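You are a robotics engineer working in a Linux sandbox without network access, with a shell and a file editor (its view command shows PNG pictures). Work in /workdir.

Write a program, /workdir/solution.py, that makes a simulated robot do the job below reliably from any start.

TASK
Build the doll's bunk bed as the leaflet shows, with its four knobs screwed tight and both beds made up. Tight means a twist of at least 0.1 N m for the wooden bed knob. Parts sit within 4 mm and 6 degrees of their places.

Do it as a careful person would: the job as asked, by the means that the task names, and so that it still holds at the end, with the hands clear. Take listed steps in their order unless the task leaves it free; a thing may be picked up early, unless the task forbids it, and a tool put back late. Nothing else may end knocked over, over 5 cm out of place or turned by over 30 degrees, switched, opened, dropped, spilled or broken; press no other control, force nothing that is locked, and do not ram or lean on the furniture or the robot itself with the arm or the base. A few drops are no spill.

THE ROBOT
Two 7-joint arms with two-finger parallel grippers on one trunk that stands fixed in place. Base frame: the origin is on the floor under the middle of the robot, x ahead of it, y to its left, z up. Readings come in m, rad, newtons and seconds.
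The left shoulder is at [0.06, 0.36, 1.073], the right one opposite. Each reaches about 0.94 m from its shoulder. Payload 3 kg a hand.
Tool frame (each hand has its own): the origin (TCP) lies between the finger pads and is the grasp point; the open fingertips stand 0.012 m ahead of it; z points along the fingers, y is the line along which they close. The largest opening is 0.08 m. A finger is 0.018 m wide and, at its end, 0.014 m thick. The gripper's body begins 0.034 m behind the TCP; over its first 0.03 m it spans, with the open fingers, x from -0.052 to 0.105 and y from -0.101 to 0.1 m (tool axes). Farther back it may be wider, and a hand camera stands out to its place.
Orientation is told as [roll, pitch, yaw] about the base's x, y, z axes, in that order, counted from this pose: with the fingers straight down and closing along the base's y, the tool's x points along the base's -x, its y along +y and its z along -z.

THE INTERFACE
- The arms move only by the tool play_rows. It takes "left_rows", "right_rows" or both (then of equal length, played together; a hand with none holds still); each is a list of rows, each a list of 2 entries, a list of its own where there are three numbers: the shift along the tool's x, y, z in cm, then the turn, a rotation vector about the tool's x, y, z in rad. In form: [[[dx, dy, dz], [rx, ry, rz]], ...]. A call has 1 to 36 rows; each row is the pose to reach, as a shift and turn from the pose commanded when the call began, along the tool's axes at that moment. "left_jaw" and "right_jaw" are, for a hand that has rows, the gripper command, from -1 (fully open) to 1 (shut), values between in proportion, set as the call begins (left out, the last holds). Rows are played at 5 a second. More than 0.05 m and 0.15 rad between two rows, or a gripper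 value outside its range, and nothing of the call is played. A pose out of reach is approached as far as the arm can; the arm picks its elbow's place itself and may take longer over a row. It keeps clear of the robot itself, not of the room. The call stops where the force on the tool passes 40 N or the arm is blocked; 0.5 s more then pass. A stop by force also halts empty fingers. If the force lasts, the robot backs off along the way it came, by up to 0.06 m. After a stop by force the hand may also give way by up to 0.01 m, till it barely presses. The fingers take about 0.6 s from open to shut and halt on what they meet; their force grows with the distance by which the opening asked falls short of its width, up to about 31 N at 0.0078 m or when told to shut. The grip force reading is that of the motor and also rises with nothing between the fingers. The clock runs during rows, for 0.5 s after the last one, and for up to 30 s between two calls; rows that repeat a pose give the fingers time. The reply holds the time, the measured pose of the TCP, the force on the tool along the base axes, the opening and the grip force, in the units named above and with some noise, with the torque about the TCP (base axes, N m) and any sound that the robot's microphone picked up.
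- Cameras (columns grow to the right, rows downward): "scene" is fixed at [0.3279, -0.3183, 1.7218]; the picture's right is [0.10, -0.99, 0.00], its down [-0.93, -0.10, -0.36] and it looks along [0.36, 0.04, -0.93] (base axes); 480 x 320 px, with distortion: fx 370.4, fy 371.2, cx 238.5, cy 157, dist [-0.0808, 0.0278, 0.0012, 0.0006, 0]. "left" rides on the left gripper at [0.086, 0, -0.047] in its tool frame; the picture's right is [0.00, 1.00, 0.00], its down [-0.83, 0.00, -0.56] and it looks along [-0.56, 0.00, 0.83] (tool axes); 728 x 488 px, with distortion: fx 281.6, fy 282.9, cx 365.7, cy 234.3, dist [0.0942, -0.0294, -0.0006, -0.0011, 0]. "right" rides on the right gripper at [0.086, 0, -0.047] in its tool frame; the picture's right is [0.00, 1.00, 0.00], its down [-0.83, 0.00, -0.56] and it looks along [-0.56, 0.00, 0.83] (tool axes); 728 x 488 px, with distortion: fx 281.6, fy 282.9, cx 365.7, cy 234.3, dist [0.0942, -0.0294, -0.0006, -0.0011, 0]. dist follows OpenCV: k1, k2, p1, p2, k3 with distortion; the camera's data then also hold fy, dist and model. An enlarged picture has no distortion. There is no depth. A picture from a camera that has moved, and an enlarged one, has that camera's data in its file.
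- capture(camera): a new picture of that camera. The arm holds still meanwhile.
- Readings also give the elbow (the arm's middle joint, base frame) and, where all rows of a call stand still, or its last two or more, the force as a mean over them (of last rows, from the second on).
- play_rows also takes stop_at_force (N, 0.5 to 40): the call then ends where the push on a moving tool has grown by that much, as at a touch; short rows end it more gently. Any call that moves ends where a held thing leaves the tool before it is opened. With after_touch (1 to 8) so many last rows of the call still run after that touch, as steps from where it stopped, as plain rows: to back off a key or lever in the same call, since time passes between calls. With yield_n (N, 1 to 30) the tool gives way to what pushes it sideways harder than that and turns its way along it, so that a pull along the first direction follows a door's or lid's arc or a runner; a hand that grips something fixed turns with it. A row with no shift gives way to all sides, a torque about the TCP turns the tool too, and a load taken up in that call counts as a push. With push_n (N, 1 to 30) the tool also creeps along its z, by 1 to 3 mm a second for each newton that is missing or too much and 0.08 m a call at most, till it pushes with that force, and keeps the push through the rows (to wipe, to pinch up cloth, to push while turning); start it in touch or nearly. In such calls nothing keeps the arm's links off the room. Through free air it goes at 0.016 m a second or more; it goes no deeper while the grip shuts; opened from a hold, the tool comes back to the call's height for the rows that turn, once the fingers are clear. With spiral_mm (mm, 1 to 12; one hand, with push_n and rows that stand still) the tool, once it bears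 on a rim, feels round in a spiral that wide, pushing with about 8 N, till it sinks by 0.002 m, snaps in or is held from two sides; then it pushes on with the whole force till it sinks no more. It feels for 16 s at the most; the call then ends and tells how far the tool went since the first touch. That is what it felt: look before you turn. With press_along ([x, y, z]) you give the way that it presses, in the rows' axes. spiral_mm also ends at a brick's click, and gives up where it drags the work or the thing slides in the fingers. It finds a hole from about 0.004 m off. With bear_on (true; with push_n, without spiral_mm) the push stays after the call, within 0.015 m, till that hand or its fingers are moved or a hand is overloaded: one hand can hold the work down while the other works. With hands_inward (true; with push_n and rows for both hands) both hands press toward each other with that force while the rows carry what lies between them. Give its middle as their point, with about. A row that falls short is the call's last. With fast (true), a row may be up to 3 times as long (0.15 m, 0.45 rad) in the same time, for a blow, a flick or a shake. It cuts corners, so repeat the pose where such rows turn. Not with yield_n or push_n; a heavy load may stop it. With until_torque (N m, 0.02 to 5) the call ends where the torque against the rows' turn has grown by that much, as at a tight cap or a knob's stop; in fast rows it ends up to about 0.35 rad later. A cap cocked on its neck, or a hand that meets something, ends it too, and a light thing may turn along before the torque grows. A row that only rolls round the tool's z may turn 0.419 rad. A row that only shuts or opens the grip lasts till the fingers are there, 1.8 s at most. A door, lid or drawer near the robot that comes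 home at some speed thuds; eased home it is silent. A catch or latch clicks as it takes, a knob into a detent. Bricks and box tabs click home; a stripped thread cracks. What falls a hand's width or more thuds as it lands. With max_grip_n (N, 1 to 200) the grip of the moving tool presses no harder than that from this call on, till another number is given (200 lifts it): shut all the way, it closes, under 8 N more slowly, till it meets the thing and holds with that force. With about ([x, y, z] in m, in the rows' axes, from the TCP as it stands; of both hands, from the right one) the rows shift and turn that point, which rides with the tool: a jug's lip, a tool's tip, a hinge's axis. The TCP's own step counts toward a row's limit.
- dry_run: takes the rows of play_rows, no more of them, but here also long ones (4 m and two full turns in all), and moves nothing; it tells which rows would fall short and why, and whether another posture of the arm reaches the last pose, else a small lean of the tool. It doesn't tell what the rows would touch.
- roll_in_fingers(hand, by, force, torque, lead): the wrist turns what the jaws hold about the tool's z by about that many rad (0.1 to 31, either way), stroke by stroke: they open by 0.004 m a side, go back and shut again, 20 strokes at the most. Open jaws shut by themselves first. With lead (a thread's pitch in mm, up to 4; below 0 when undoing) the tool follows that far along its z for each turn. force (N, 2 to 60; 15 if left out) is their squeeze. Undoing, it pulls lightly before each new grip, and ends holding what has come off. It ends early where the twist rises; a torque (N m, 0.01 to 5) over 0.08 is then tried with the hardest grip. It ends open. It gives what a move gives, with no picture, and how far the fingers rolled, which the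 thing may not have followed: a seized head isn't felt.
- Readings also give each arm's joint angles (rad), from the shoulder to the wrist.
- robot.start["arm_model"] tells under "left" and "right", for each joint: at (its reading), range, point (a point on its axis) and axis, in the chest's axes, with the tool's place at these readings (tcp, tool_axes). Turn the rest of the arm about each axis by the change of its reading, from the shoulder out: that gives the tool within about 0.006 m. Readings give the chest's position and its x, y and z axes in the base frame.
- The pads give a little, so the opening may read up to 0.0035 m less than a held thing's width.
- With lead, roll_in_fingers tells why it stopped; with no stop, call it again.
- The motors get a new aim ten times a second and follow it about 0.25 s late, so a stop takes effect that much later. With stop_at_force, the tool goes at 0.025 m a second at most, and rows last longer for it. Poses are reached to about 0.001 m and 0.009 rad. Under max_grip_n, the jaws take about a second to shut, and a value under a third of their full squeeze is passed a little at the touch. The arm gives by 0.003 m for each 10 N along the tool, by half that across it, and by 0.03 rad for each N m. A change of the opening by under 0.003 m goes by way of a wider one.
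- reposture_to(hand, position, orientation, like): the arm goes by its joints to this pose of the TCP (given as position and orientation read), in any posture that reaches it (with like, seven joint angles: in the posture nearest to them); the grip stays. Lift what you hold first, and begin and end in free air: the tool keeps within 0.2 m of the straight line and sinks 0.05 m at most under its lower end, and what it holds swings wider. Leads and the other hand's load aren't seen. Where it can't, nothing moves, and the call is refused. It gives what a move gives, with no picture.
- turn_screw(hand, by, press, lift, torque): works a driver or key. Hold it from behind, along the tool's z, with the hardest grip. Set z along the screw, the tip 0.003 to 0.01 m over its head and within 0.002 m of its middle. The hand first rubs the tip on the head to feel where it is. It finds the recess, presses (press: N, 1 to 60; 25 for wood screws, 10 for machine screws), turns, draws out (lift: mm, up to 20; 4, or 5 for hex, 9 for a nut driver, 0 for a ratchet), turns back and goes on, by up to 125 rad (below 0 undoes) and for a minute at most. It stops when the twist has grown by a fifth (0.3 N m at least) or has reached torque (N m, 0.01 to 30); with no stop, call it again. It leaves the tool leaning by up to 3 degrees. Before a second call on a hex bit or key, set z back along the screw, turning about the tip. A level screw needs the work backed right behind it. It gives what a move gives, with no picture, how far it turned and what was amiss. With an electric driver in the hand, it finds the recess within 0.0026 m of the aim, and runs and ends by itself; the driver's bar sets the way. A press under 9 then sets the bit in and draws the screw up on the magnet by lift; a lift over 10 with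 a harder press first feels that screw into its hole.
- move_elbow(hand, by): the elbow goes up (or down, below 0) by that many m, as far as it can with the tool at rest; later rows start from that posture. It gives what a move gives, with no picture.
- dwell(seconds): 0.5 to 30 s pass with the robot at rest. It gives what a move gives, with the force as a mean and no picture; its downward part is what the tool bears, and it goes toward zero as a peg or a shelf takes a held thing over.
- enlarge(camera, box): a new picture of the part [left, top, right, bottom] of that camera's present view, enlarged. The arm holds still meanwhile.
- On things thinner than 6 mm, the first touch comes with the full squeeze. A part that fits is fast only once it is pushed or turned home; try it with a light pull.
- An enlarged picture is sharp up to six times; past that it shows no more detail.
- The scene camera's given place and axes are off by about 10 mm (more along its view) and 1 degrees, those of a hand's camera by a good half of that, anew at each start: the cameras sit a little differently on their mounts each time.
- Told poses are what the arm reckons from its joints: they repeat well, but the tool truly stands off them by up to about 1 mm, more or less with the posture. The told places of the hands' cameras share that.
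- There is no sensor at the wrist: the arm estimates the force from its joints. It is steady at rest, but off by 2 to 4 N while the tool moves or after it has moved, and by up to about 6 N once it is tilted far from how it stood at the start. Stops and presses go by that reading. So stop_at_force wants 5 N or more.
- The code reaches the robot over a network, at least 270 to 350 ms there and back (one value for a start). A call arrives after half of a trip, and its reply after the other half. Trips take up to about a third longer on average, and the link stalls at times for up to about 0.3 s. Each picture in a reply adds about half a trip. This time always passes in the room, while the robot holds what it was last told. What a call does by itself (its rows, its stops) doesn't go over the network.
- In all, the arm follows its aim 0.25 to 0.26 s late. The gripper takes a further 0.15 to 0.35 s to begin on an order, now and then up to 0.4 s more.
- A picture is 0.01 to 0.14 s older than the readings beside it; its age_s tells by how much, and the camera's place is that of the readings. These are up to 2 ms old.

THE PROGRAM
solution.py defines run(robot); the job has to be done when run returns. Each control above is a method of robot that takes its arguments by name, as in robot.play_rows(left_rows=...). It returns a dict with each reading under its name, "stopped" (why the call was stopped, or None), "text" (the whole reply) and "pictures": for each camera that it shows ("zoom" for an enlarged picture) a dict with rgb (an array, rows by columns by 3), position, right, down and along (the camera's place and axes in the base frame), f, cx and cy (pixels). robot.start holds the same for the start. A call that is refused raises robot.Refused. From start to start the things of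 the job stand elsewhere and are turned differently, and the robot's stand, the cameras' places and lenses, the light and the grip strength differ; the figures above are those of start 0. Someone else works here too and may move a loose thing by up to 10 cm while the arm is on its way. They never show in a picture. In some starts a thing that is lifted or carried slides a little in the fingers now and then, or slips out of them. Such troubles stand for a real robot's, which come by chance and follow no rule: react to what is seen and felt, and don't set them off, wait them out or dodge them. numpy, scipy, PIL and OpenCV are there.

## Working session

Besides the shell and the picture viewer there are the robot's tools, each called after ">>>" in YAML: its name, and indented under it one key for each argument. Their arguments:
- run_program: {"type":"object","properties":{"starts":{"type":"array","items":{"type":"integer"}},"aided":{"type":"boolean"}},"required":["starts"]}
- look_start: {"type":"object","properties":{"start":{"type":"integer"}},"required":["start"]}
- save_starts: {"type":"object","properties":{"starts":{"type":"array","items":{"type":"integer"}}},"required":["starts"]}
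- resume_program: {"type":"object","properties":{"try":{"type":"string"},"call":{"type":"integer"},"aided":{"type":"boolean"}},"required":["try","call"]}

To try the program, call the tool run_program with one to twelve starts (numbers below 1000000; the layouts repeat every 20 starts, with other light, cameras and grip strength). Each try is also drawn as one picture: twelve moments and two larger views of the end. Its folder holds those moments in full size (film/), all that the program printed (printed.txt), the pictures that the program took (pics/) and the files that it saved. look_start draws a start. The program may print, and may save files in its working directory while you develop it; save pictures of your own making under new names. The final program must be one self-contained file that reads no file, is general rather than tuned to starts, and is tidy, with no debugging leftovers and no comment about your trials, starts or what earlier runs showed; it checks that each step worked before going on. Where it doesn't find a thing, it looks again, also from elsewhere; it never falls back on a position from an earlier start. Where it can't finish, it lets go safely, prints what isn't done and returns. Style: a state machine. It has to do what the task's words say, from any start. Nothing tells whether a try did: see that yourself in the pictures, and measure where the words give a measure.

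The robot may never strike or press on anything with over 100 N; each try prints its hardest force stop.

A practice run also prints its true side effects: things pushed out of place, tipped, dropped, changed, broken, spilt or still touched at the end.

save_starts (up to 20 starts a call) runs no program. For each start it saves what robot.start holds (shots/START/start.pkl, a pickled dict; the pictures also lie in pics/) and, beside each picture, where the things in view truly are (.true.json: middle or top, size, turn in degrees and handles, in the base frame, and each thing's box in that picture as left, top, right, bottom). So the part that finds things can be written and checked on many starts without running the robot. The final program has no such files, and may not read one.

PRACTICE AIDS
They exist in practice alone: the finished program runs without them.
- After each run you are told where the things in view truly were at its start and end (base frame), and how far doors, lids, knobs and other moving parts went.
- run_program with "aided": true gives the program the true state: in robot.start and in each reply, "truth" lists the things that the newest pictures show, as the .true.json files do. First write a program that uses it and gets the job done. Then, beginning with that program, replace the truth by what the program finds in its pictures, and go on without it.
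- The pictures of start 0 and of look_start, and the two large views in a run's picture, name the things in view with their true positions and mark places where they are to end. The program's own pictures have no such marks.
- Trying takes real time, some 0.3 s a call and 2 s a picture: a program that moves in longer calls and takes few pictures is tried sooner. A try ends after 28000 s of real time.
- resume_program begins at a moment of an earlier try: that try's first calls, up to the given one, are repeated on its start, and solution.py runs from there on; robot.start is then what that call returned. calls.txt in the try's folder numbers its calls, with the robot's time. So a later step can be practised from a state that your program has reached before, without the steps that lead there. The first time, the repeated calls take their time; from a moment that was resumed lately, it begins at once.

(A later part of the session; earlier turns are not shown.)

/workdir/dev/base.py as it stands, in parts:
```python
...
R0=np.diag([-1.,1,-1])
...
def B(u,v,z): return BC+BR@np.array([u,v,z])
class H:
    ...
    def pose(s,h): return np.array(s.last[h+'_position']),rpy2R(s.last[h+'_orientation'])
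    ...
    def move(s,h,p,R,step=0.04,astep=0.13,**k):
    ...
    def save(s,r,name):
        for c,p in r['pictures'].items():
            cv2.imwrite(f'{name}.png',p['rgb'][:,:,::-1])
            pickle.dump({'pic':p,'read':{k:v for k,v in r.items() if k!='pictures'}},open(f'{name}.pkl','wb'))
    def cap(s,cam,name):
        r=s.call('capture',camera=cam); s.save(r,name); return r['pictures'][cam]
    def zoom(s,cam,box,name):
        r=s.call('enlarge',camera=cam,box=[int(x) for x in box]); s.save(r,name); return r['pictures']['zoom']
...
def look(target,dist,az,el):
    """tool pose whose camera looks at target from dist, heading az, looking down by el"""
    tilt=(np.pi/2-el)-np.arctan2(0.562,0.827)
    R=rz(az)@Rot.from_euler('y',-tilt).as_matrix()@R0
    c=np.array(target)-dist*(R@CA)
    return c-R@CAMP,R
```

>>> run_program:
  starts: [0]

```text
start 0: the program ran to its end; ended at 11 s after 8 calls; force stops 0; side effects: none; picture: runs/003_start0/film.png
truly, at the start (base frame, m): upper bunk frame middle [0.898, -0.339, 0.737], turned -45.0 degrees; bed post middle [0.488, 0.099, 0.788], turned -45.0 degrees; bed post middle [0.53, 0.057, 0.788], turned -45.0 degrees; bed post middle [0.573, 0.014, 0.788], turned -45.0 degrees; bed post middle [0.615, -0.028, 0.788], turned -45.0 degrees; doll mattress middle [0.795, -0.392, 0.74], turned -45.0 degrees; blue doll pillow middle [0.885, -0.482, 0.737], turned -45.0 degrees; doll mattress middle [0.728, -0.46, 0.74], turned -45.0 degrees; purple doll pillow middle [0.818, -0.549, 0.737], turned -45.0 degrees; guard rail middle [0.467, -0.156, 0.749], turned -45.0 degrees; bunk ladder middle [0.368, -0.064, 0.798], turned -45.0 degrees; wooden bed knob middle [0.438, 0.049, 0.739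], turned -45.0 degrees; wooden bed knob middle [0.481, 0.007, 0.739], turned -45.0 degrees; wooden bed knob middle [0.523, -0.035, 0.739], turned -45.0 degrees; wooden bed knob middle [0.566, -0.078, 0.739], turned -45.0 degrees; green project board middle [0.647, -0.223, 0.738], turned -45.0 degrees
truly, at the end (base frame, m): upper bunk frame middle [0.898, -0.339, 0.737], turned -45.0 degrees; bed post middle [0.488, 0.099, 0.788], turned -45.0 degrees; bed post middle [0.53, 0.057, 0.788], turned -45.0 degrees; bed post middle [0.573, 0.014, 0.788], turned -45.0 degrees; bed post middle [0.615, -0.028, 0.788], turned -45.0 degrees; doll mattress middle [0.795, -0.392, 0.74], turned -45.0 degrees; blue doll pillow middle [0.885, -0.482, 0.737], turned -45.0 degrees; doll mattress middle [0.728, -0.46, 0.74], turned -45.0 degrees; purple doll pillow middle [0.818, -0.549, 0.737], turned -45.0 degrees; guard rail middle [0.467, -0.156, 0.749], turned -45.0 degrees; bunk ladder middle [0.368, -0.064, 0.798], turned -45.0 degrees; wooden bed knob middle [0.438, 0.049, 0.739], turned -45.0 degrees; wooden bed knob middle [0.481, 0.007, 0.739], turned -45.0 degrees; wooden bed knob middle [0.523, -0.035, 0.739], turned -45.0 degrees; wooden bed knob middle [0.566, -0.078, 0.739], turned -45.0 degrees; lower bunk frame middle [0.668, -0.202, 0.749], turned -45.0 degrees
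[ 0.6893 -0.1802  1.0696]
move right err [-0.0005  0.0001  0.0009] [ 0.002 -0.003  0.002] q [-0.288, -0.641, -0.283, 2.709, -0.188, 1.061, -0.426]
move left err [-0.0008 -0.0004 -0.0006] [-0.003  0.     0.   ] q [0.405, -0.625, -0.082, 2.588, -0.049, 1.176, 0.356]
move right err [ 0.0001 -0.0005  0.0009] [-0.0012 -0.0015 -0.0019] q [0.229, 0.204, 0.023, 1.876, 0.18, 0.831, -0.639]
t: 8.2
left_position: [0.3996, 0.2495, 1.0996]
left_orientation: [0.002, 0.002, 0.0]
left_ft_force: [0.6, 1.3, 0.7]
left_torque: [-0.21, 0.01, 0.13]
left_gripper_width: 0.08
left_finger_force: 0.1
left_joint angles: [0.405, -0.621, -0.08, 2.585, -0.051, 1.18, 0.36]
left_elbow: [-0.045, 0.4121, 1.3781]
right_position: [0.6894, -0.1807, 1.0705]
right_orientation: [-0.002, -0.276, 0.784]
right_ft_force: [-0.1, 0.9, -0.7]
right_torque: [-0.22, 0.02, 0.0]
right_gripper_width: 0.08
right_finger_force: 0.1
right_joint angles: [0.229, 0.204, 0.023, 1.876, 0.18, 0.831, -0.639]
right_elbow: [0.201, -0.3248, 1.3661]
right joints allow a turn about the tool's z of: [2.793, -2.967]
chest position: [0.0, 0.0, 1.0731]
chest axes: [[1.0, 0.0, 0.0], [0.0, 1.0, 0.0], [0.0, 0.0, 1.0]] dict_keys([])
{'position': array([ 0.6215, -0.2487,  1.0925]), 'right': array([-0.7057,  0.7085, -0.0019]), 'down': array([0.4551, 0.4555, 0.7651]), 'along': array([ 0.5429,  0.5392, -0.6439]), 'f': 907.5, 'cx': 57.1, 'cy': 45.8, 'age_s': 0.093, 'rgb': (485, 728, 3)}
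t: 8.2
left_position: [0.3996, 0.2495, 1.0996]
left_orientation: [0.002, 0.002, 0.0]
left_ft_force: [0.6, 1.3, 0.7]
left_torque: [-0.21, 0.01, 0.13]
left_gripper_width: 0.08
left_finger_force: 0.1
left_joint angles: [0.405, -0.621, -0.08, 2.585, -0.051, 1.18, 0.36]
left_elbow: [-0.045, 0.4121, 1.3781]
right_position: [0.6894, -0.1807, 1.0705]
right_orientation: [-0.002, -0.276, 0.784]
right_ft_force: [-0.1, 0.9, -0.7]
right_torque: [-0.22, 0.02, 0.0]
right_gripper_width: 0.08
right_finger_force: 0.1
right_joint angles: [0.229, 0.204, 0.023, 1.876, 0.18, 0.831, -0.639]
right_elbow: [0.201, -0.3248, 1.3661]
right joints allow a turn about the tool's z of: [2.793, -2.967]
chest position: [0.0, 0.0, 1.0731]
chest axes: [[1.0, 0.0, 0.0], [0.0, 1.0, 0.0], [0.0, 0.0, 1.0]]
```

```bash
cd /workdir; ls -R runs/003_start0; cat runs/003_start0/calls.txt
```

```text
runs/003_start0:
calls.txt
film
film.png
leaf.pkl
leaf.png
leaf0.pkl
leaf0.png
leaf1.pkl
leaf1.png
leaf2.pkl
leaf2.png
leaf3.pkl
leaf3.png
pics
printed.txt
solution.py

runs/003_start0/film:
00_0s.png
01_0s.png
02_0s.png
03_8s.png
04_8s.png
05_8s.png
06_8s.png
07_8s.png
08_8s.png
09_11s.png
10_11s.png
11_11s.png

runs/003_start0/pics:
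000_left.json
000_left.png
000_right.json
000_right.png
000_scene.json
000_scene.png
005_right.json
005_right.png
006_zoom.json
006_zoom.png
007_zoom.json
007_zoom.png
008_zoom.json
008_zoom.png
009_zoom.json
009_zoom.png
1 1.9 s play_rows
2 4.0 s play_rows
3 8.2 s play_rows
4 8.6 s capture
5 9.2 s enlarge
6 9.8 s enlarge
7 10.3 s enlarge
8 10.9 s enlarge
```

View /workdir/runs/003_start0/film.png

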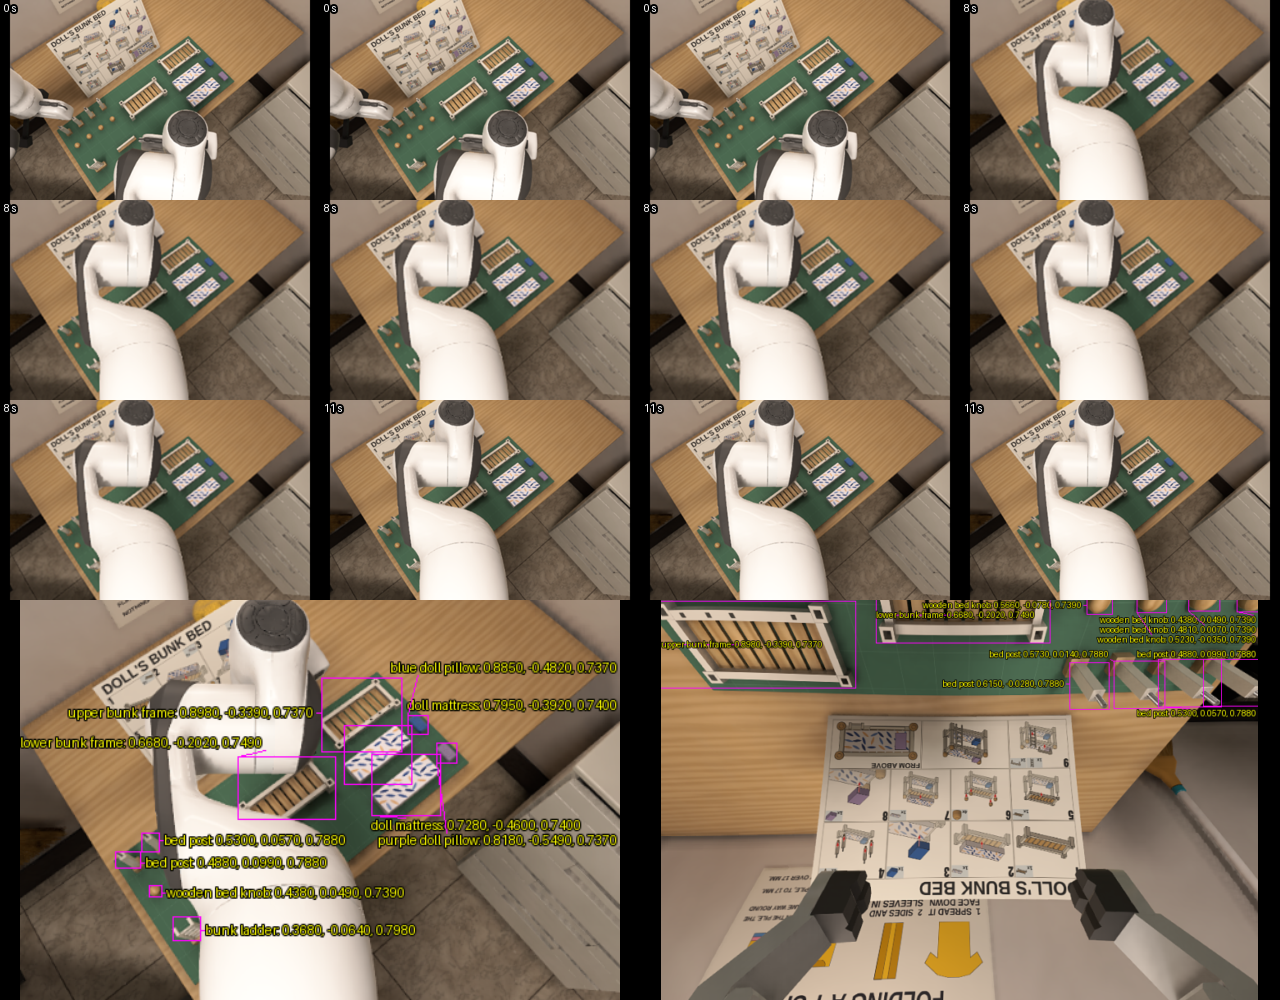

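```bash
cd /workdir; python3 -c "
from PIL import Image
W=Image.new('RGB',(728*2,485*2))
for i in range(4):
    W.paste(Image.open(f'runs/003_start0/leaf{i}.png'),(728*(i%2),485*(i//2)))
W.rotate(180).save('pics/leaf.png')
"
```

```text
(no output)
```

View /workdir/pics/leaf.png

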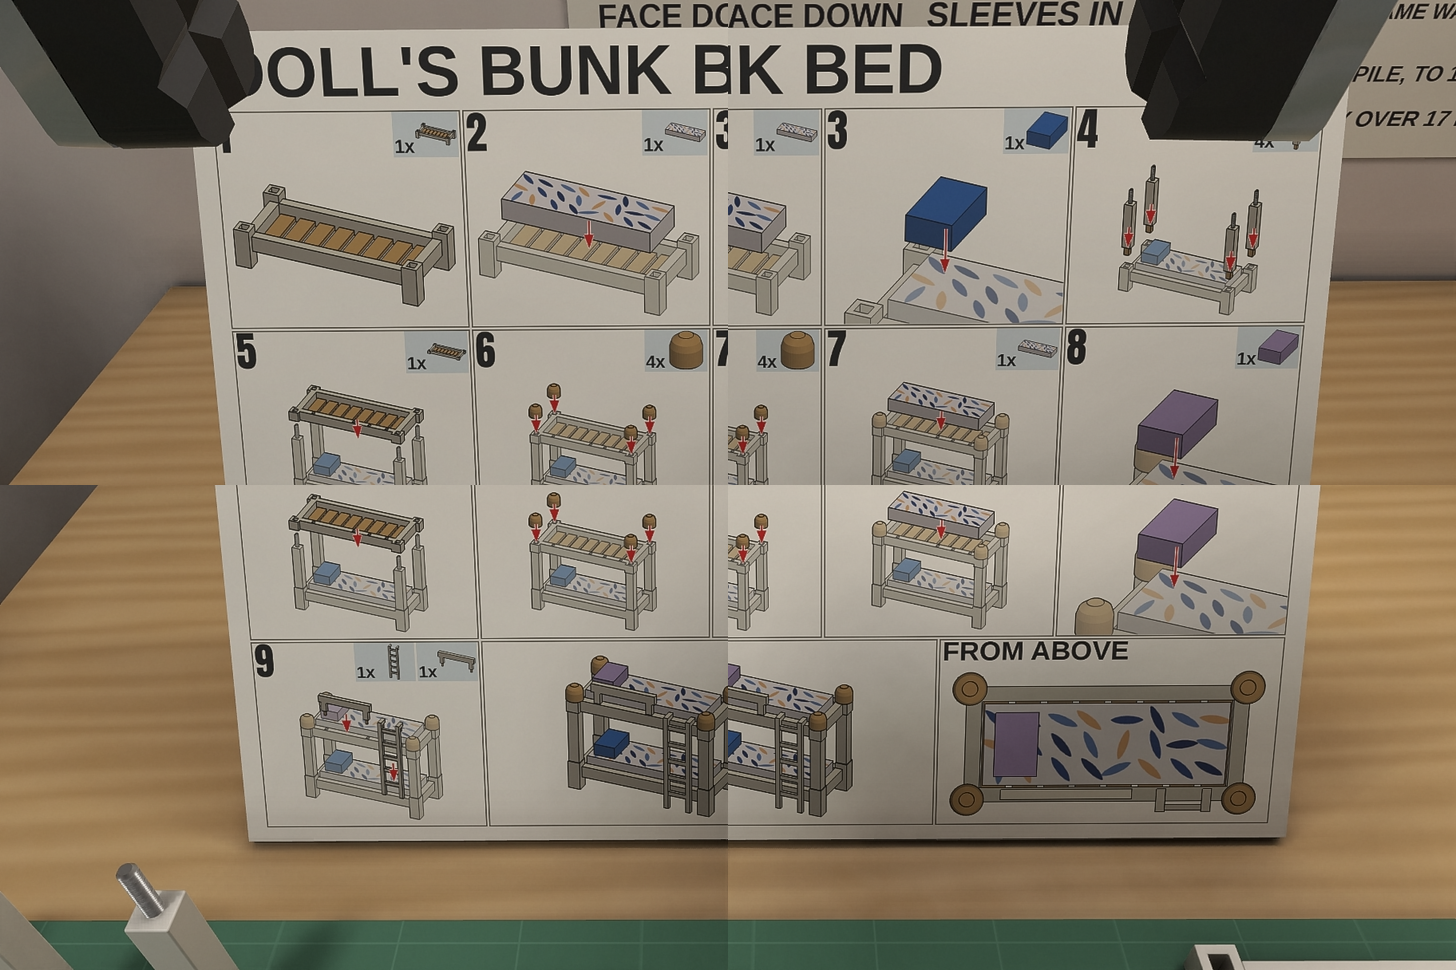

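```bash
cd /workdir; cat >> dev/base.py <<'E'
def proj(pic,P):
    P=np.atleast_2d(P)-pic['position']
    X=np.stack([P@pic['right'],P@pic['down'],P@pic['along']],-1)
    x=X[:,0]/X[:,2];y=X[:,1]/X[:,2]
    if 'dist' in pic:
        k1,k2,p1,p2,k3=pic['dist'];r2=x*x+y*y;g=1+k1*r2+k2*r2*r2+k3*r2**3
        x,y=x*g+2*p1*x*y+p2*(r2+2*x*x),y*g+p1*(r2+2*y*y)+2*p2*x*y
    return np.stack([pic['f']*x+pic['cx'],pic.get('fy',pic['f'])*y+pic['cy']],-1)
def zoomat(h,cam,pic,P,w,name):
    u,v=proj(pic,P)[0]; hh=w*2/3
    u=np.clip(u,w/2,728-w/2); v=np.clip(v,hh/2,488-hh/2)
    return h.zoom(cam,[u-w/2,v-hh/2,u+w/2,v+hh/2],name)
E
cat > dev/e2.py <<'E'
def run(robot):
    h=H(robot)
    d=np.radians
    h.move('left',[0.35,0.45,1.1],R0)
    def shot(name,T,dist,az,el,zs,hand='right'):
        p,R=look(T,dist,d(az),d(el))
        p0,Ra=h.pose(hand)
        h.move(hand,[p0[0],p0[1],max(p0[2],0.98)],Ra)
        h.move(hand,[p[0],p[1],max(p[2],0.98)],R)
        h.move(hand,p,R)
        pic=h.cap(hand,name)
        for i,(P,w) in enumerate(zs): zoomat(h,hand,pic,P,w,f'{name}_{i}')
    shot('leaf',B(0,0.22,0.79),0.25,45,42,[(B(0.115,0.21,0.77),180),(B(-0.02,0.21,0.77),180),(B(-0.14,0.21,0.77),180)])
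    shot('lower',B(0,0.03,0.76),0.22,45,75,[(B(0,0.03,0.76),330),(B(-0.088,-0.007,0.769),120),(B(0.088,0.067,0.769),120)])
    shot('lowers',B(0,0.03,0.76),0.22,45,45,[(B(0,0.03,0.76),330)])
    shot('upper',B(0.26,0.095,0.745),0.22,0,65,[(B(0.26,0.095,0.745),330),(B(0.22,0.06,0.745),120),(B(0.31,0.06,0.745),120)])
    shot('matt',B(0.26,-0.06,0.745),0.22,-30,60,[(B(0.26,-0.06,0.745),400),(B(0.35,-0.015,0.745),120)])
    shot('rail',B(-0.175,-0.08,0.75),0.2,45,45,[(B(-0.175,-0.08,0.75),200),(B(-0.31,-0.085,0.8),360)])
    shot('ladder',B(-0.31,-0.085,0.8),0.25,100,45,[(B(-0.31,-0.085,0.8),260),(B(-0.31,-0.085,0.86),120),(B(-0.31,-0.085,0.74),120)])
    shot('posts',B(-0.2,0.1,0.78),0.25,60,50,[(B(-0.19,0.115,0.79),260),(B(-0.16,0.115,0.84),120),(B(-0.16,0.045,0.74),120),(B(-0.16,0.115,0.74),120)])
E
cat dev/base.py dev/e2.py > solution.py
```

```text
(no output)
```

>>> run_program:
  starts: [0]

```text
start 0: the program ran to its end; ended at 59 s after 54 calls; force stops 0; side effects: none; picture: runs/004_start0/film.png
truly, at the start (base frame, m): upper bunk frame middle [0.898, -0.339, 0.737], turned -45.0 degrees; bed post middle [0.488, 0.099, 0.788], turned -45.0 degrees; bed post middle [0.53, 0.057, 0.788], turned -45.0 degrees; bed post middle [0.573, 0.014, 0.788], turned -45.0 degrees; bed post middle [0.615, -0.028, 0.788], turned -45.0 degrees; doll mattress middle [0.795, -0.392, 0.74], turned -45.0 degrees; blue doll pillow middle [0.885, -0.482, 0.737], turned -45.0 degrees; doll mattress middle [0.728, -0.46, 0.74], turned -45.0 degrees; purple doll pillow middle [0.818, -0.549, 0.737], turned -45.0 degrees; guard rail middle [0.467, -0.156, 0.749], turned -45.0 degrees; bunk ladder middle [0.368, -0.064, 0.798], turned -45.0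 degrees; wooden bed knob middle [0.438, 0.049, 0.739], turned -45.0 degrees; wooden bed knob middle [0.481, 0.007, 0.739], turned -45.0 degrees; wooden bed knob middle [0.523, -0.035, 0.739], turned -45.0 degrees; wooden bed knob middle [0.566, -0.078, 0.739], turned -45.0 degrees; green project board middle [0.647, -0.223, 0.738], turned -45.0 degrees
truly, at the end (base frame, m): upper bunk frame middle [0.898, -0.339, 0.737], turned -45.0 degrees; bed post middle [0.488, 0.099, 0.788], turned -45.0 degrees; bed post middle [0.53, 0.057, 0.788], turned -45.0 degrees; bed post middle [0.573, 0.014, 0.788], turned -45.0 degrees; bed post middle [0.615, -0.028, 0.788], turned -45.0 degrees; doll mattress middle [0.795, -0.392, 0.74], turned -45.0 degrees; blue doll pillow middle [0.885, -0.482, 0.737], turned -45.0 degrees; doll mattress middle [0.728, -0.46, 0.74], turned -45.0 degrees; purple doll pillow middle [0.818, -0.549, 0.737], turned -45.0 degrees; guard rail middle [0.467, -0.156, 0.749], turned -45.0 degrees; bunk ladder middle [0.368, -0.064, 0.798], turned -45.0 degrees; wooden bed knob middle [0.438, 0.049, 0.739], turned -45.0 degrees; wooden bed knob middle [0.481, 0.007, 0.739], turned -45.0 degrees; wooden bed knob middle [0.523, -0.035, 0.739], turned -45.0 degrees; wooden bed knob middle [0.566, -0.078, 0.739], turned -45.0 degrees; lower bunk frame middle [0.668, -0.202, 0.749], turned -45.0 degrees
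0.656, -0.508]
move right err [ 0.0001 -0.0012 -0.0007] [0. 0. 0.] q [0.138, 0.501, 0.195, 1.682, 0.024, 0.747, -0.504]
move right err [0.0002 0.0004 0.0006] [0.0021 0.0019 0.0006] q [0.234, 0.539, 0.094, 1.499, -0.195, 1.412, -0.403]
move right err [-0.0001 -0.0001  0.0003] [-0.0012 -0.0041 -0.0001] q [0.234, 0.628, 0.087, 1.569, -0.213, 1.251, -0.374]
move right err [ 0.0003  0.0002 -0.0006] [0.0027 0.0013 0.    ] q [0.232, 0.536, 0.094, 1.51, -0.199, 1.401, -0.401]
move right err [0.0004 0.0005 0.0003] [ 0.001  -0.001   0.0016] q [0.04, 0.129, 0.145, 2.203, 0.147, 0.66, -0.714]
move right err [-0.0007 -0.0004 -0.0004] [-0.0011  0.0011  0.0016] q [0.044, 0.311, 0.147, 2.241, 0.147, 0.442, -0.737]
move right err [-0.0007 -0.0011 -0.0001] [0.0014 0.0014 0.0004] q [0.035, 0.126, 0.147, 2.208, 0.145, 0.661, -0.714]
move right err [-0.0473  0.0162 -0.0004] [ 0.0252 -0.061   0.1372] q [0.049, 1.175, -0.016, 0.414, 0.026, 1.651, -0.096]
move right err [-0.0475  0.0159  0.0924] [ 0.0247 -0.0581  0.1282] q [0.049, 1.164, -0.017, 0.442, 0.028, 1.639, -0.089]
move right err [-0.0006 -0.0005  0.001 ] [ 0.002   0.0003 -0.0002] q [0.047, 1.115, -0.014, 0.52, 0.024, 1.609, -0.091]
move right err [ 0.001   0.0003 -0.0003] [-0.007  -0.0021 -0.    ] q [-0.009, 0.632, -0.136, 1.382, 0.11, 1.199, 0.358]
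move right err [0.0002 0.0003 0.001 ] [0.0019 0.0032 0.0056] q [-0.019, 0.745, -0.12, 1.443, 0.131, 1.03, 0.337]
move right err [-0.0009 -0.0001 -0.0009] [-0.    -0.    -0.002] q [-0.016, 0.63, -0.131, 1.384, 0.113, 1.204, 0.351]
move right err [ 0.0004 -0.0006 -0.0003] [-0.0024 -0.0073  0.0023] q [0.298, -0.356, 0.131, 2.759, 0.201, 0.56, -0.524]
move right err [-0.0008  0.0012  0.0004] [-0.0011  0.0039  0.002 ] q [0.349, 0.014, 0.124, 2.793, 0.339, 0.171, -0.644]
move right err [ 0.     -0.001  -0.0004] [-0.0014 -0.0014 -0.0014] q [0.311, -0.354, 0.119, 2.756, 0.197, 0.572, -0.517]
move right err [0.0002 0.0004 0.0006] [ 0.0028  0.0045 -0.0016] q [0.583, -0.382, -0.049, 2.745, 0.246, 0.726, -1.386]
move right err [-0.0003 -0.0002  0.0002] [ 0.0034  0.0006 -0.0013] q [0.602, -0.302, -0.058, 2.779, 0.284, 0.613, -1.426]
move right err [ 0.0001 -0.0005 -0.0001] [-0.0013 -0.0042 -0.0008] q [0.581, -0.386, -0.047, 2.752, 0.244, 0.717, -1.386]
move right err [ 0.0004  0.0011 -0.0005] [-0.0018  0.0033  0.002 ] q [0.503, 0.117, 0.03, 2.197, 0.068, 0.745, -0.564]
move right err [ 0.0004 -0.0003  0.0003] [-0.0011  0.0006  0.0038] q [0.497, 0.192, 0.033, 2.232, 0.075, 0.632, -0.579]
```

```bash
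cd /workdir; cat > mont.py <<'E'
import sys
from PIL import Image
out=sys.argv[1]; cols=int(sys.argv[2]); rot=int(sys.argv[3]); fs=sys.argv[4:]
ims=[Image.open(f).convert('RGB').rotate(rot) for f in fs]
w=max(i.width for i in ims);h=max(i.height for i in ims)
W=Image.new('RGB',(w*cols,h*((len(ims)+cols-1)//cols)))
for k,i in enumerate(ims): W.paste(i,(w*(k%cols),h*(k//cols)))
W.save(out)
E
R=runs/004_start0; python3 mont.py pics/m1.png 2 180 $R/leaf_0.png $R/leaf_1.png $R/leaf_2.png $R/lowers_0.png; python3 mont.py pics/m2.png 2 180 $R/lower_0.png $R/lower_1.png $R/upper_0.png $R/upper_1.png $R/upper_2.png $R/matt_0.png;  python3 mont.py pics/m3.png 2 180 $R/rail_0.png $R/rail_1.png $R/ladder_0.png $R/ladder_1.png $R/posts_0.png $R/posts_2.png
```

```text
(no output)
```

View /workdir/pics/m1.png

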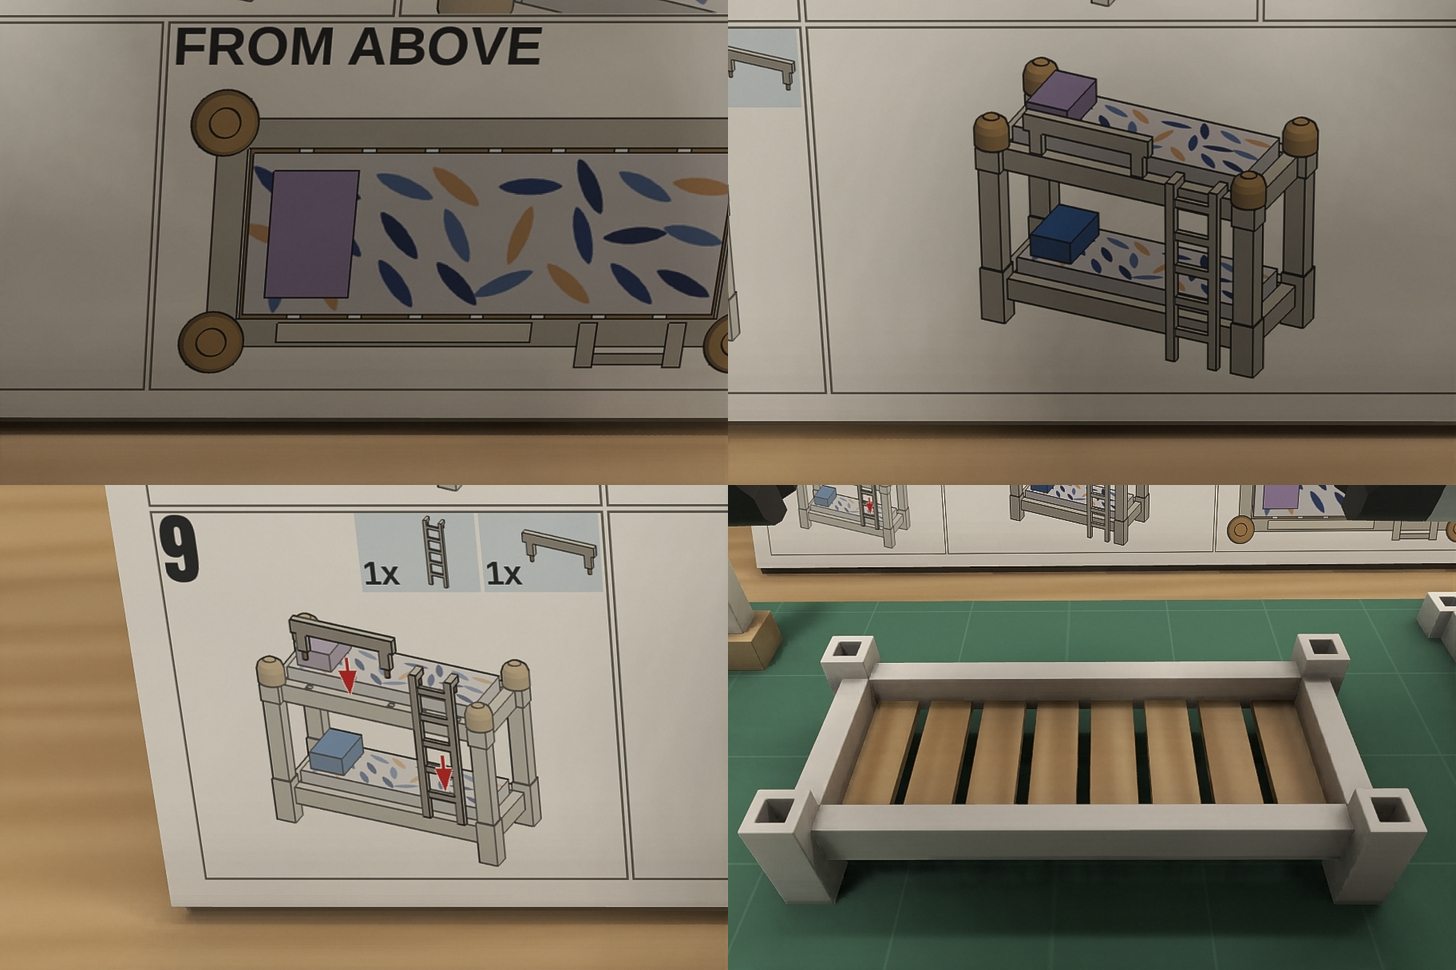

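View /workdir/pics/m2.png

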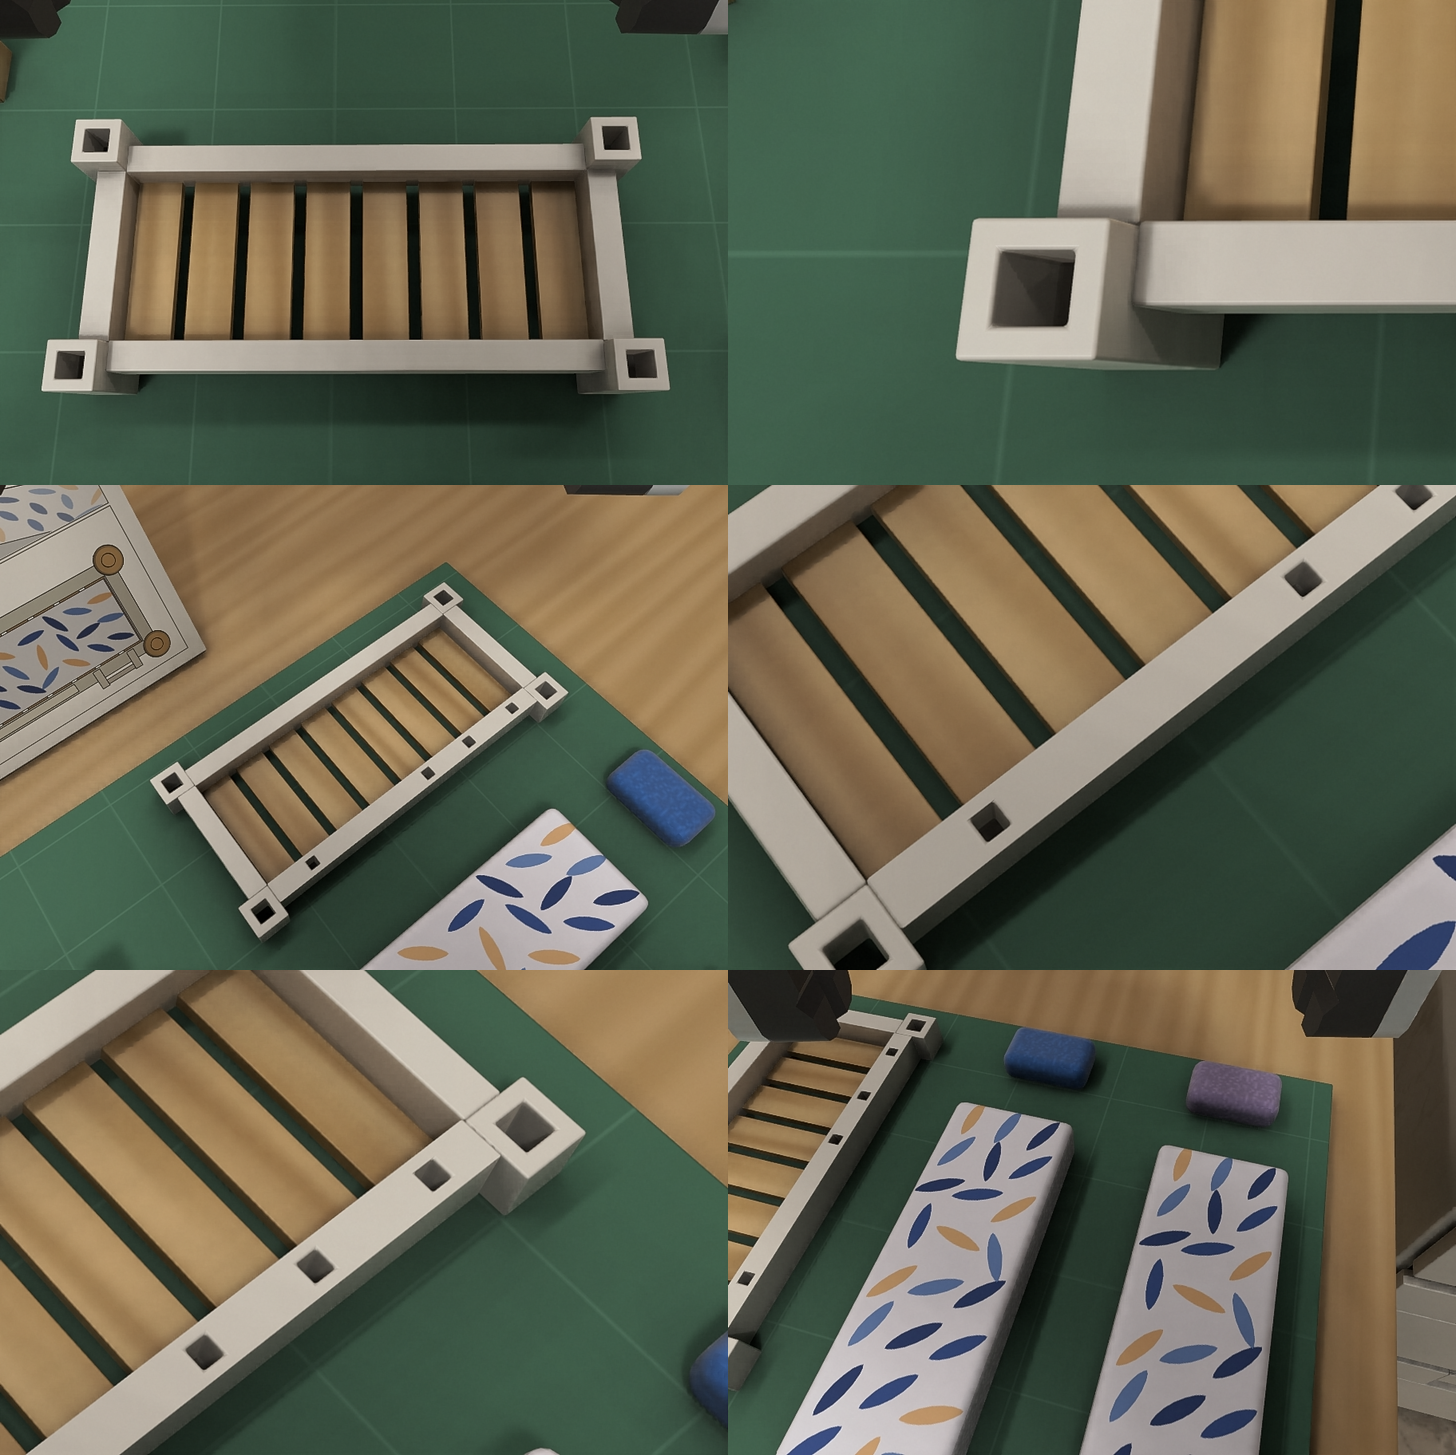

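View /workdir/pics/m3.png

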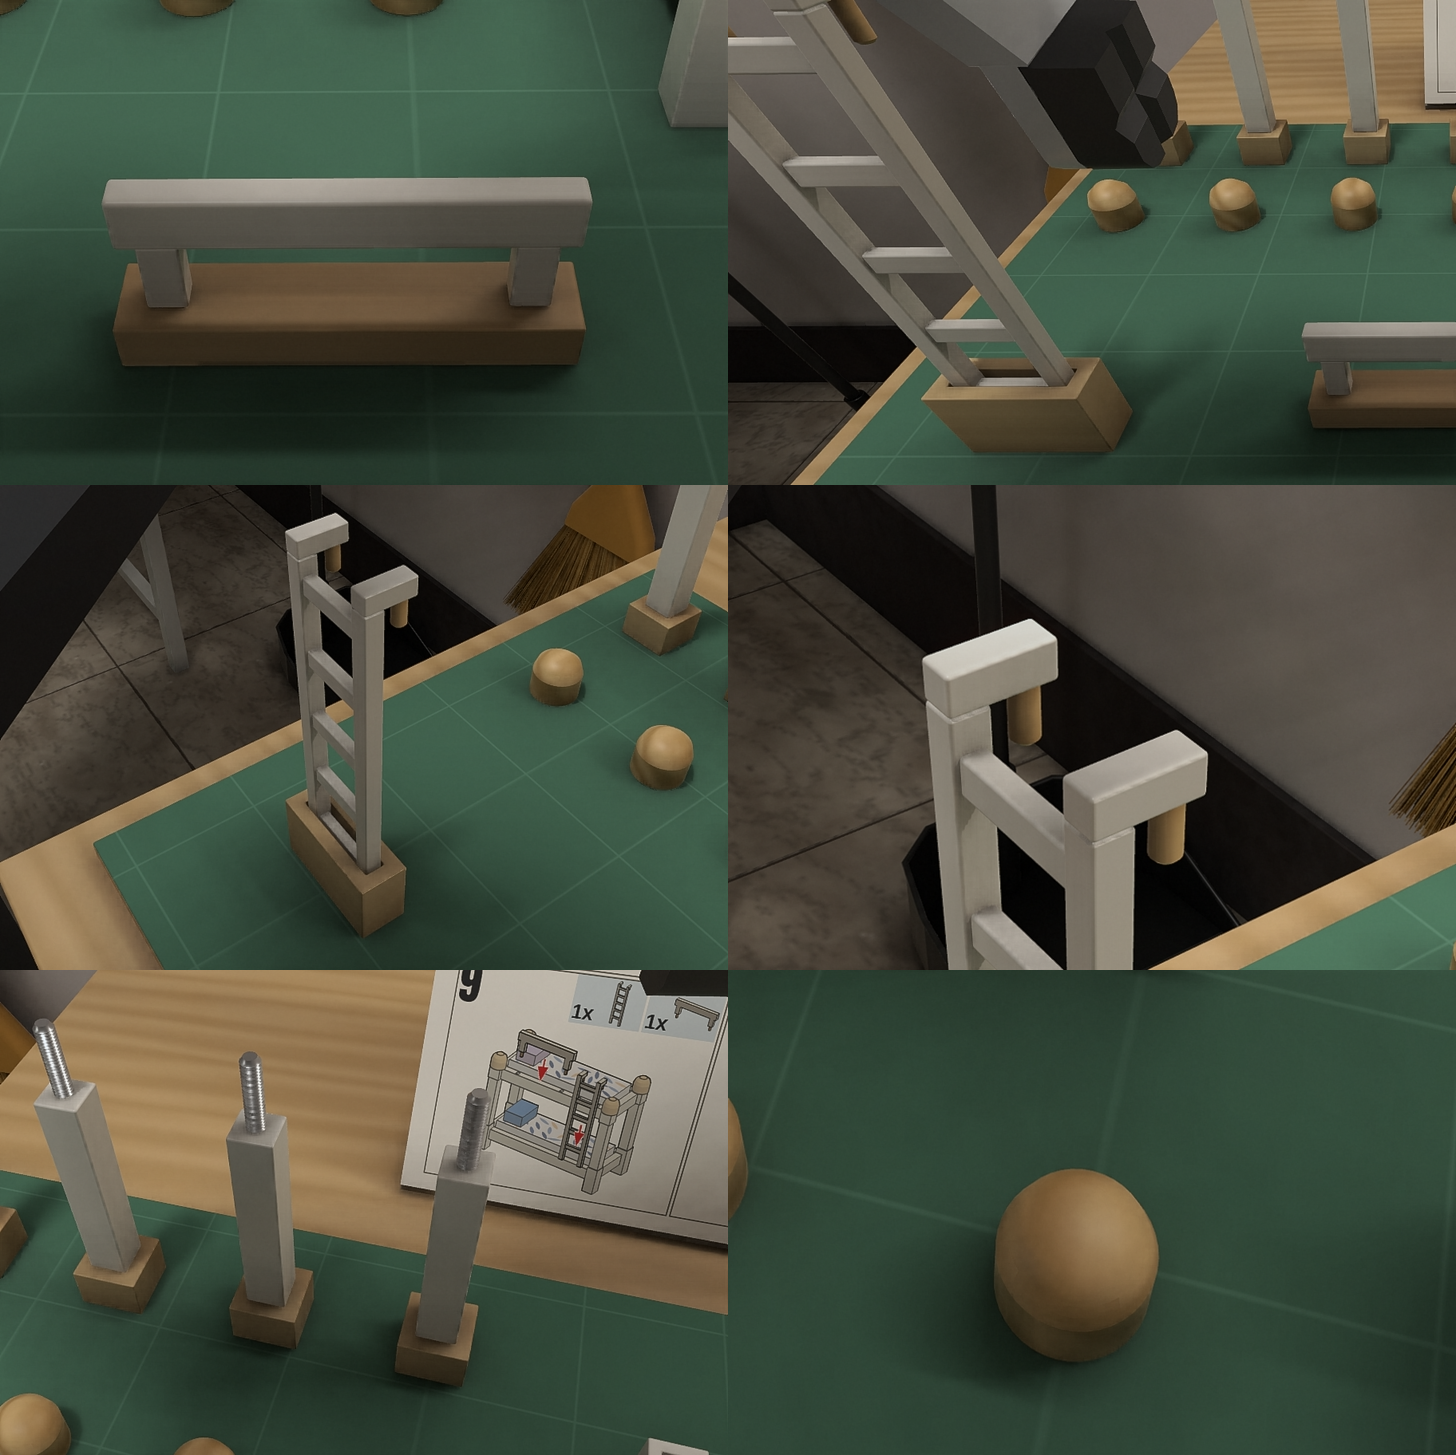

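```bash
cd /workdir; cat > dev/geo.py <<'E'
import numpy as np, cv2, pickle,sys
sys.path.insert(0,'/workdir/dev')
from base import *
from scipy.optimize import least_squares
def load(f): return pickle.load(open(f,'rb'))['pic']
def rect(pic,org,ex,ey,w,h,res,cal=None):
    xs,ys=np.meshgrid(np.arange(int(w/res))*res-w/2,h/2-np.arange(int(h/res))*res)
    P=org+xs.reshape(-1,1)*ex+ys.reshape(-1,1)*ey
    uv=proj(pic,P).astype(np.float32)
    return cv2.remap(pic['rgb'],uv[:,0].reshape(xs.shape),uv[:,1].reshape(xs.shape),cv2.INTER_CUBIC)
def corr(pic,c):
    A=np.stack([pic['right'],pic['down'],pic['along']],1)
    A2=A@Rot.from_rotvec(c[3:6]).as_matrix()
    q=dict(pic); q['position']=pic['position']+A@c[:3]; q['right'],q['down'],q['along']=A2.T
    return q
E
cat > dev/g1.py <<'E'
from geo import *
R='/workdir/runs/004_start0/'
def centroid(pic,uv,rad):
    g=cv2.cvtColor(pic['rgb'],cv2.COLOR_RGB2GRAY).astype(float)
    x,y=int(uv[0]),int(uv[1]); 
    lo=g[y-2:y+3,x-2:x+3].mean(); hi=np.percentile(g[max(y-rad,0):y+rad,max(x-rad,0):x+rad],90)
    m=(g<0.3*lo+0.7*hi).astype(np.uint8); n,l,st,c=cv2.connectedComponentsWithStats(m,connectivity=4)
    return c[l[y,x]],st[l[y,x],4]
f=lambda x,y:(727-x,484-y)
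obs=[]
for name,pts,o,z in [('lower_0',[(97,140),(615,138),(70,365),(640,363)],(0,.03),.769),('lowers_0',[(118,164),(592,160),(45,324),(660,322)],(0,.03),.769),('upper_0',[(173,297),(443,112),(263,425),(545,206)],(.26,.095),.745)]:
    pic=load(R+name+'.pkl')
    for (x,y),(su,sv) in zip(pts,[(-1,1),(1,1),(-1,-1),(1,-1)]):
        c,a=centroid(pic,f(x,y),25); print(name,c,a)
        obs.append((pic,c,B(o[0]+su*.088,o[1]+sv*.037,z)))
def res(c): return np.concatenate([proj(corr(p,c),P)[0]-uv for p,uv,P in obs])
r=least_squares(res,np.zeros(6),x_scale=1e-3); print(r.x,res(r.x))
np.save('/workdir/dev/c0.npy',r.x)
E
cd dev; python3 g1.py
```

```text
lower_0 [631.1118 344.3404] 617
lower_0 [111.5823 346.4873] 632
lower_0 [657.8867 119.0414] 821
lower_0 [ 86.0633 120.9594] 837
lowers_0 [607.9798 320.8559] 347
lowers_0 [132.1185 322.9642] 363
lowers_0 [680.4858 158.636 ] 739
lowers_0 [ 64.9885 159.9222] 784
upper_0 [555.359  186.6264] 273
upper_0 [283.9613 371.6906] 181
upper_0 [464.1589  58.1534] 365
upper_0 [181.3691 279.0858] 233
[-0.005   0.0049  0.0078  0.0037  0.0101  0.0047] [ 1.3484 -1.9795 -0.9679 -1.6621  0.6093  0.9846 -0.6408  0.246   0.765  -0.7251 -1.002  -0.7524 -0.4188  1.3159  0.1588  0.8753 -0.9368 -0.7747 -0.5099 -0.133   0.6159  1.1562  1.0276  1.188 ]
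```

```bash
cd /workdir/dev; cat > g2.py <<'E'
from geo import *
R='/workdir/runs/004_start0/'
c=np.load('c0.npy')
U,V,Z=BR[:,0],BR[:,1],BR[:,2]
def grid(name,org,ex,ey,w,h,res,o0,step=0.005):
    im=rect(corr(load(R+name+'.pkl'),c),org,ex,ey,w,h,res).copy()
    ov=im.copy()
    for k in range(-200,200):
        x=(k*step-o0[0]+w/2)/res; y=(h/2-(k*step-o0[1]))/res
        if 0<=x<im.shape[1]:
            cv2.line(ov,(int(round(x)),0),(int(round(x)),9999),(255,0,0),1)
            if k%2==0: cv2.putText(im,str(round(k*step*1000)),(int(x)+2,12),0,.4,(255,255,0))
        if 0<=y<im.shape[0]:
            cv2.line(ov,(0,int(round(y))),(9999,int(round(y))),(255,0,0),1)
            if k%2==0: cv2.putText(im,str(round(k*step*1000)),(2,int(y)-2),0,.4,(255,255,0))
    return cv2.addWeighted(im,.7,ov,.3,0)
if __name__=='__main__':
    a=grid('upper_0',B(.26,.095,.745),U,V,.21,.105,.00015,(0,0))
    b=grid('lower_0',B(0,.03,.769),U,V,.21,.105,.00015,(0,0))
    cv2.imwrite('/workdir/pics/g.png',np.vstack([a,b])[:,:,::-1])
E
python3 g2.py
```

```text
(no output)
```

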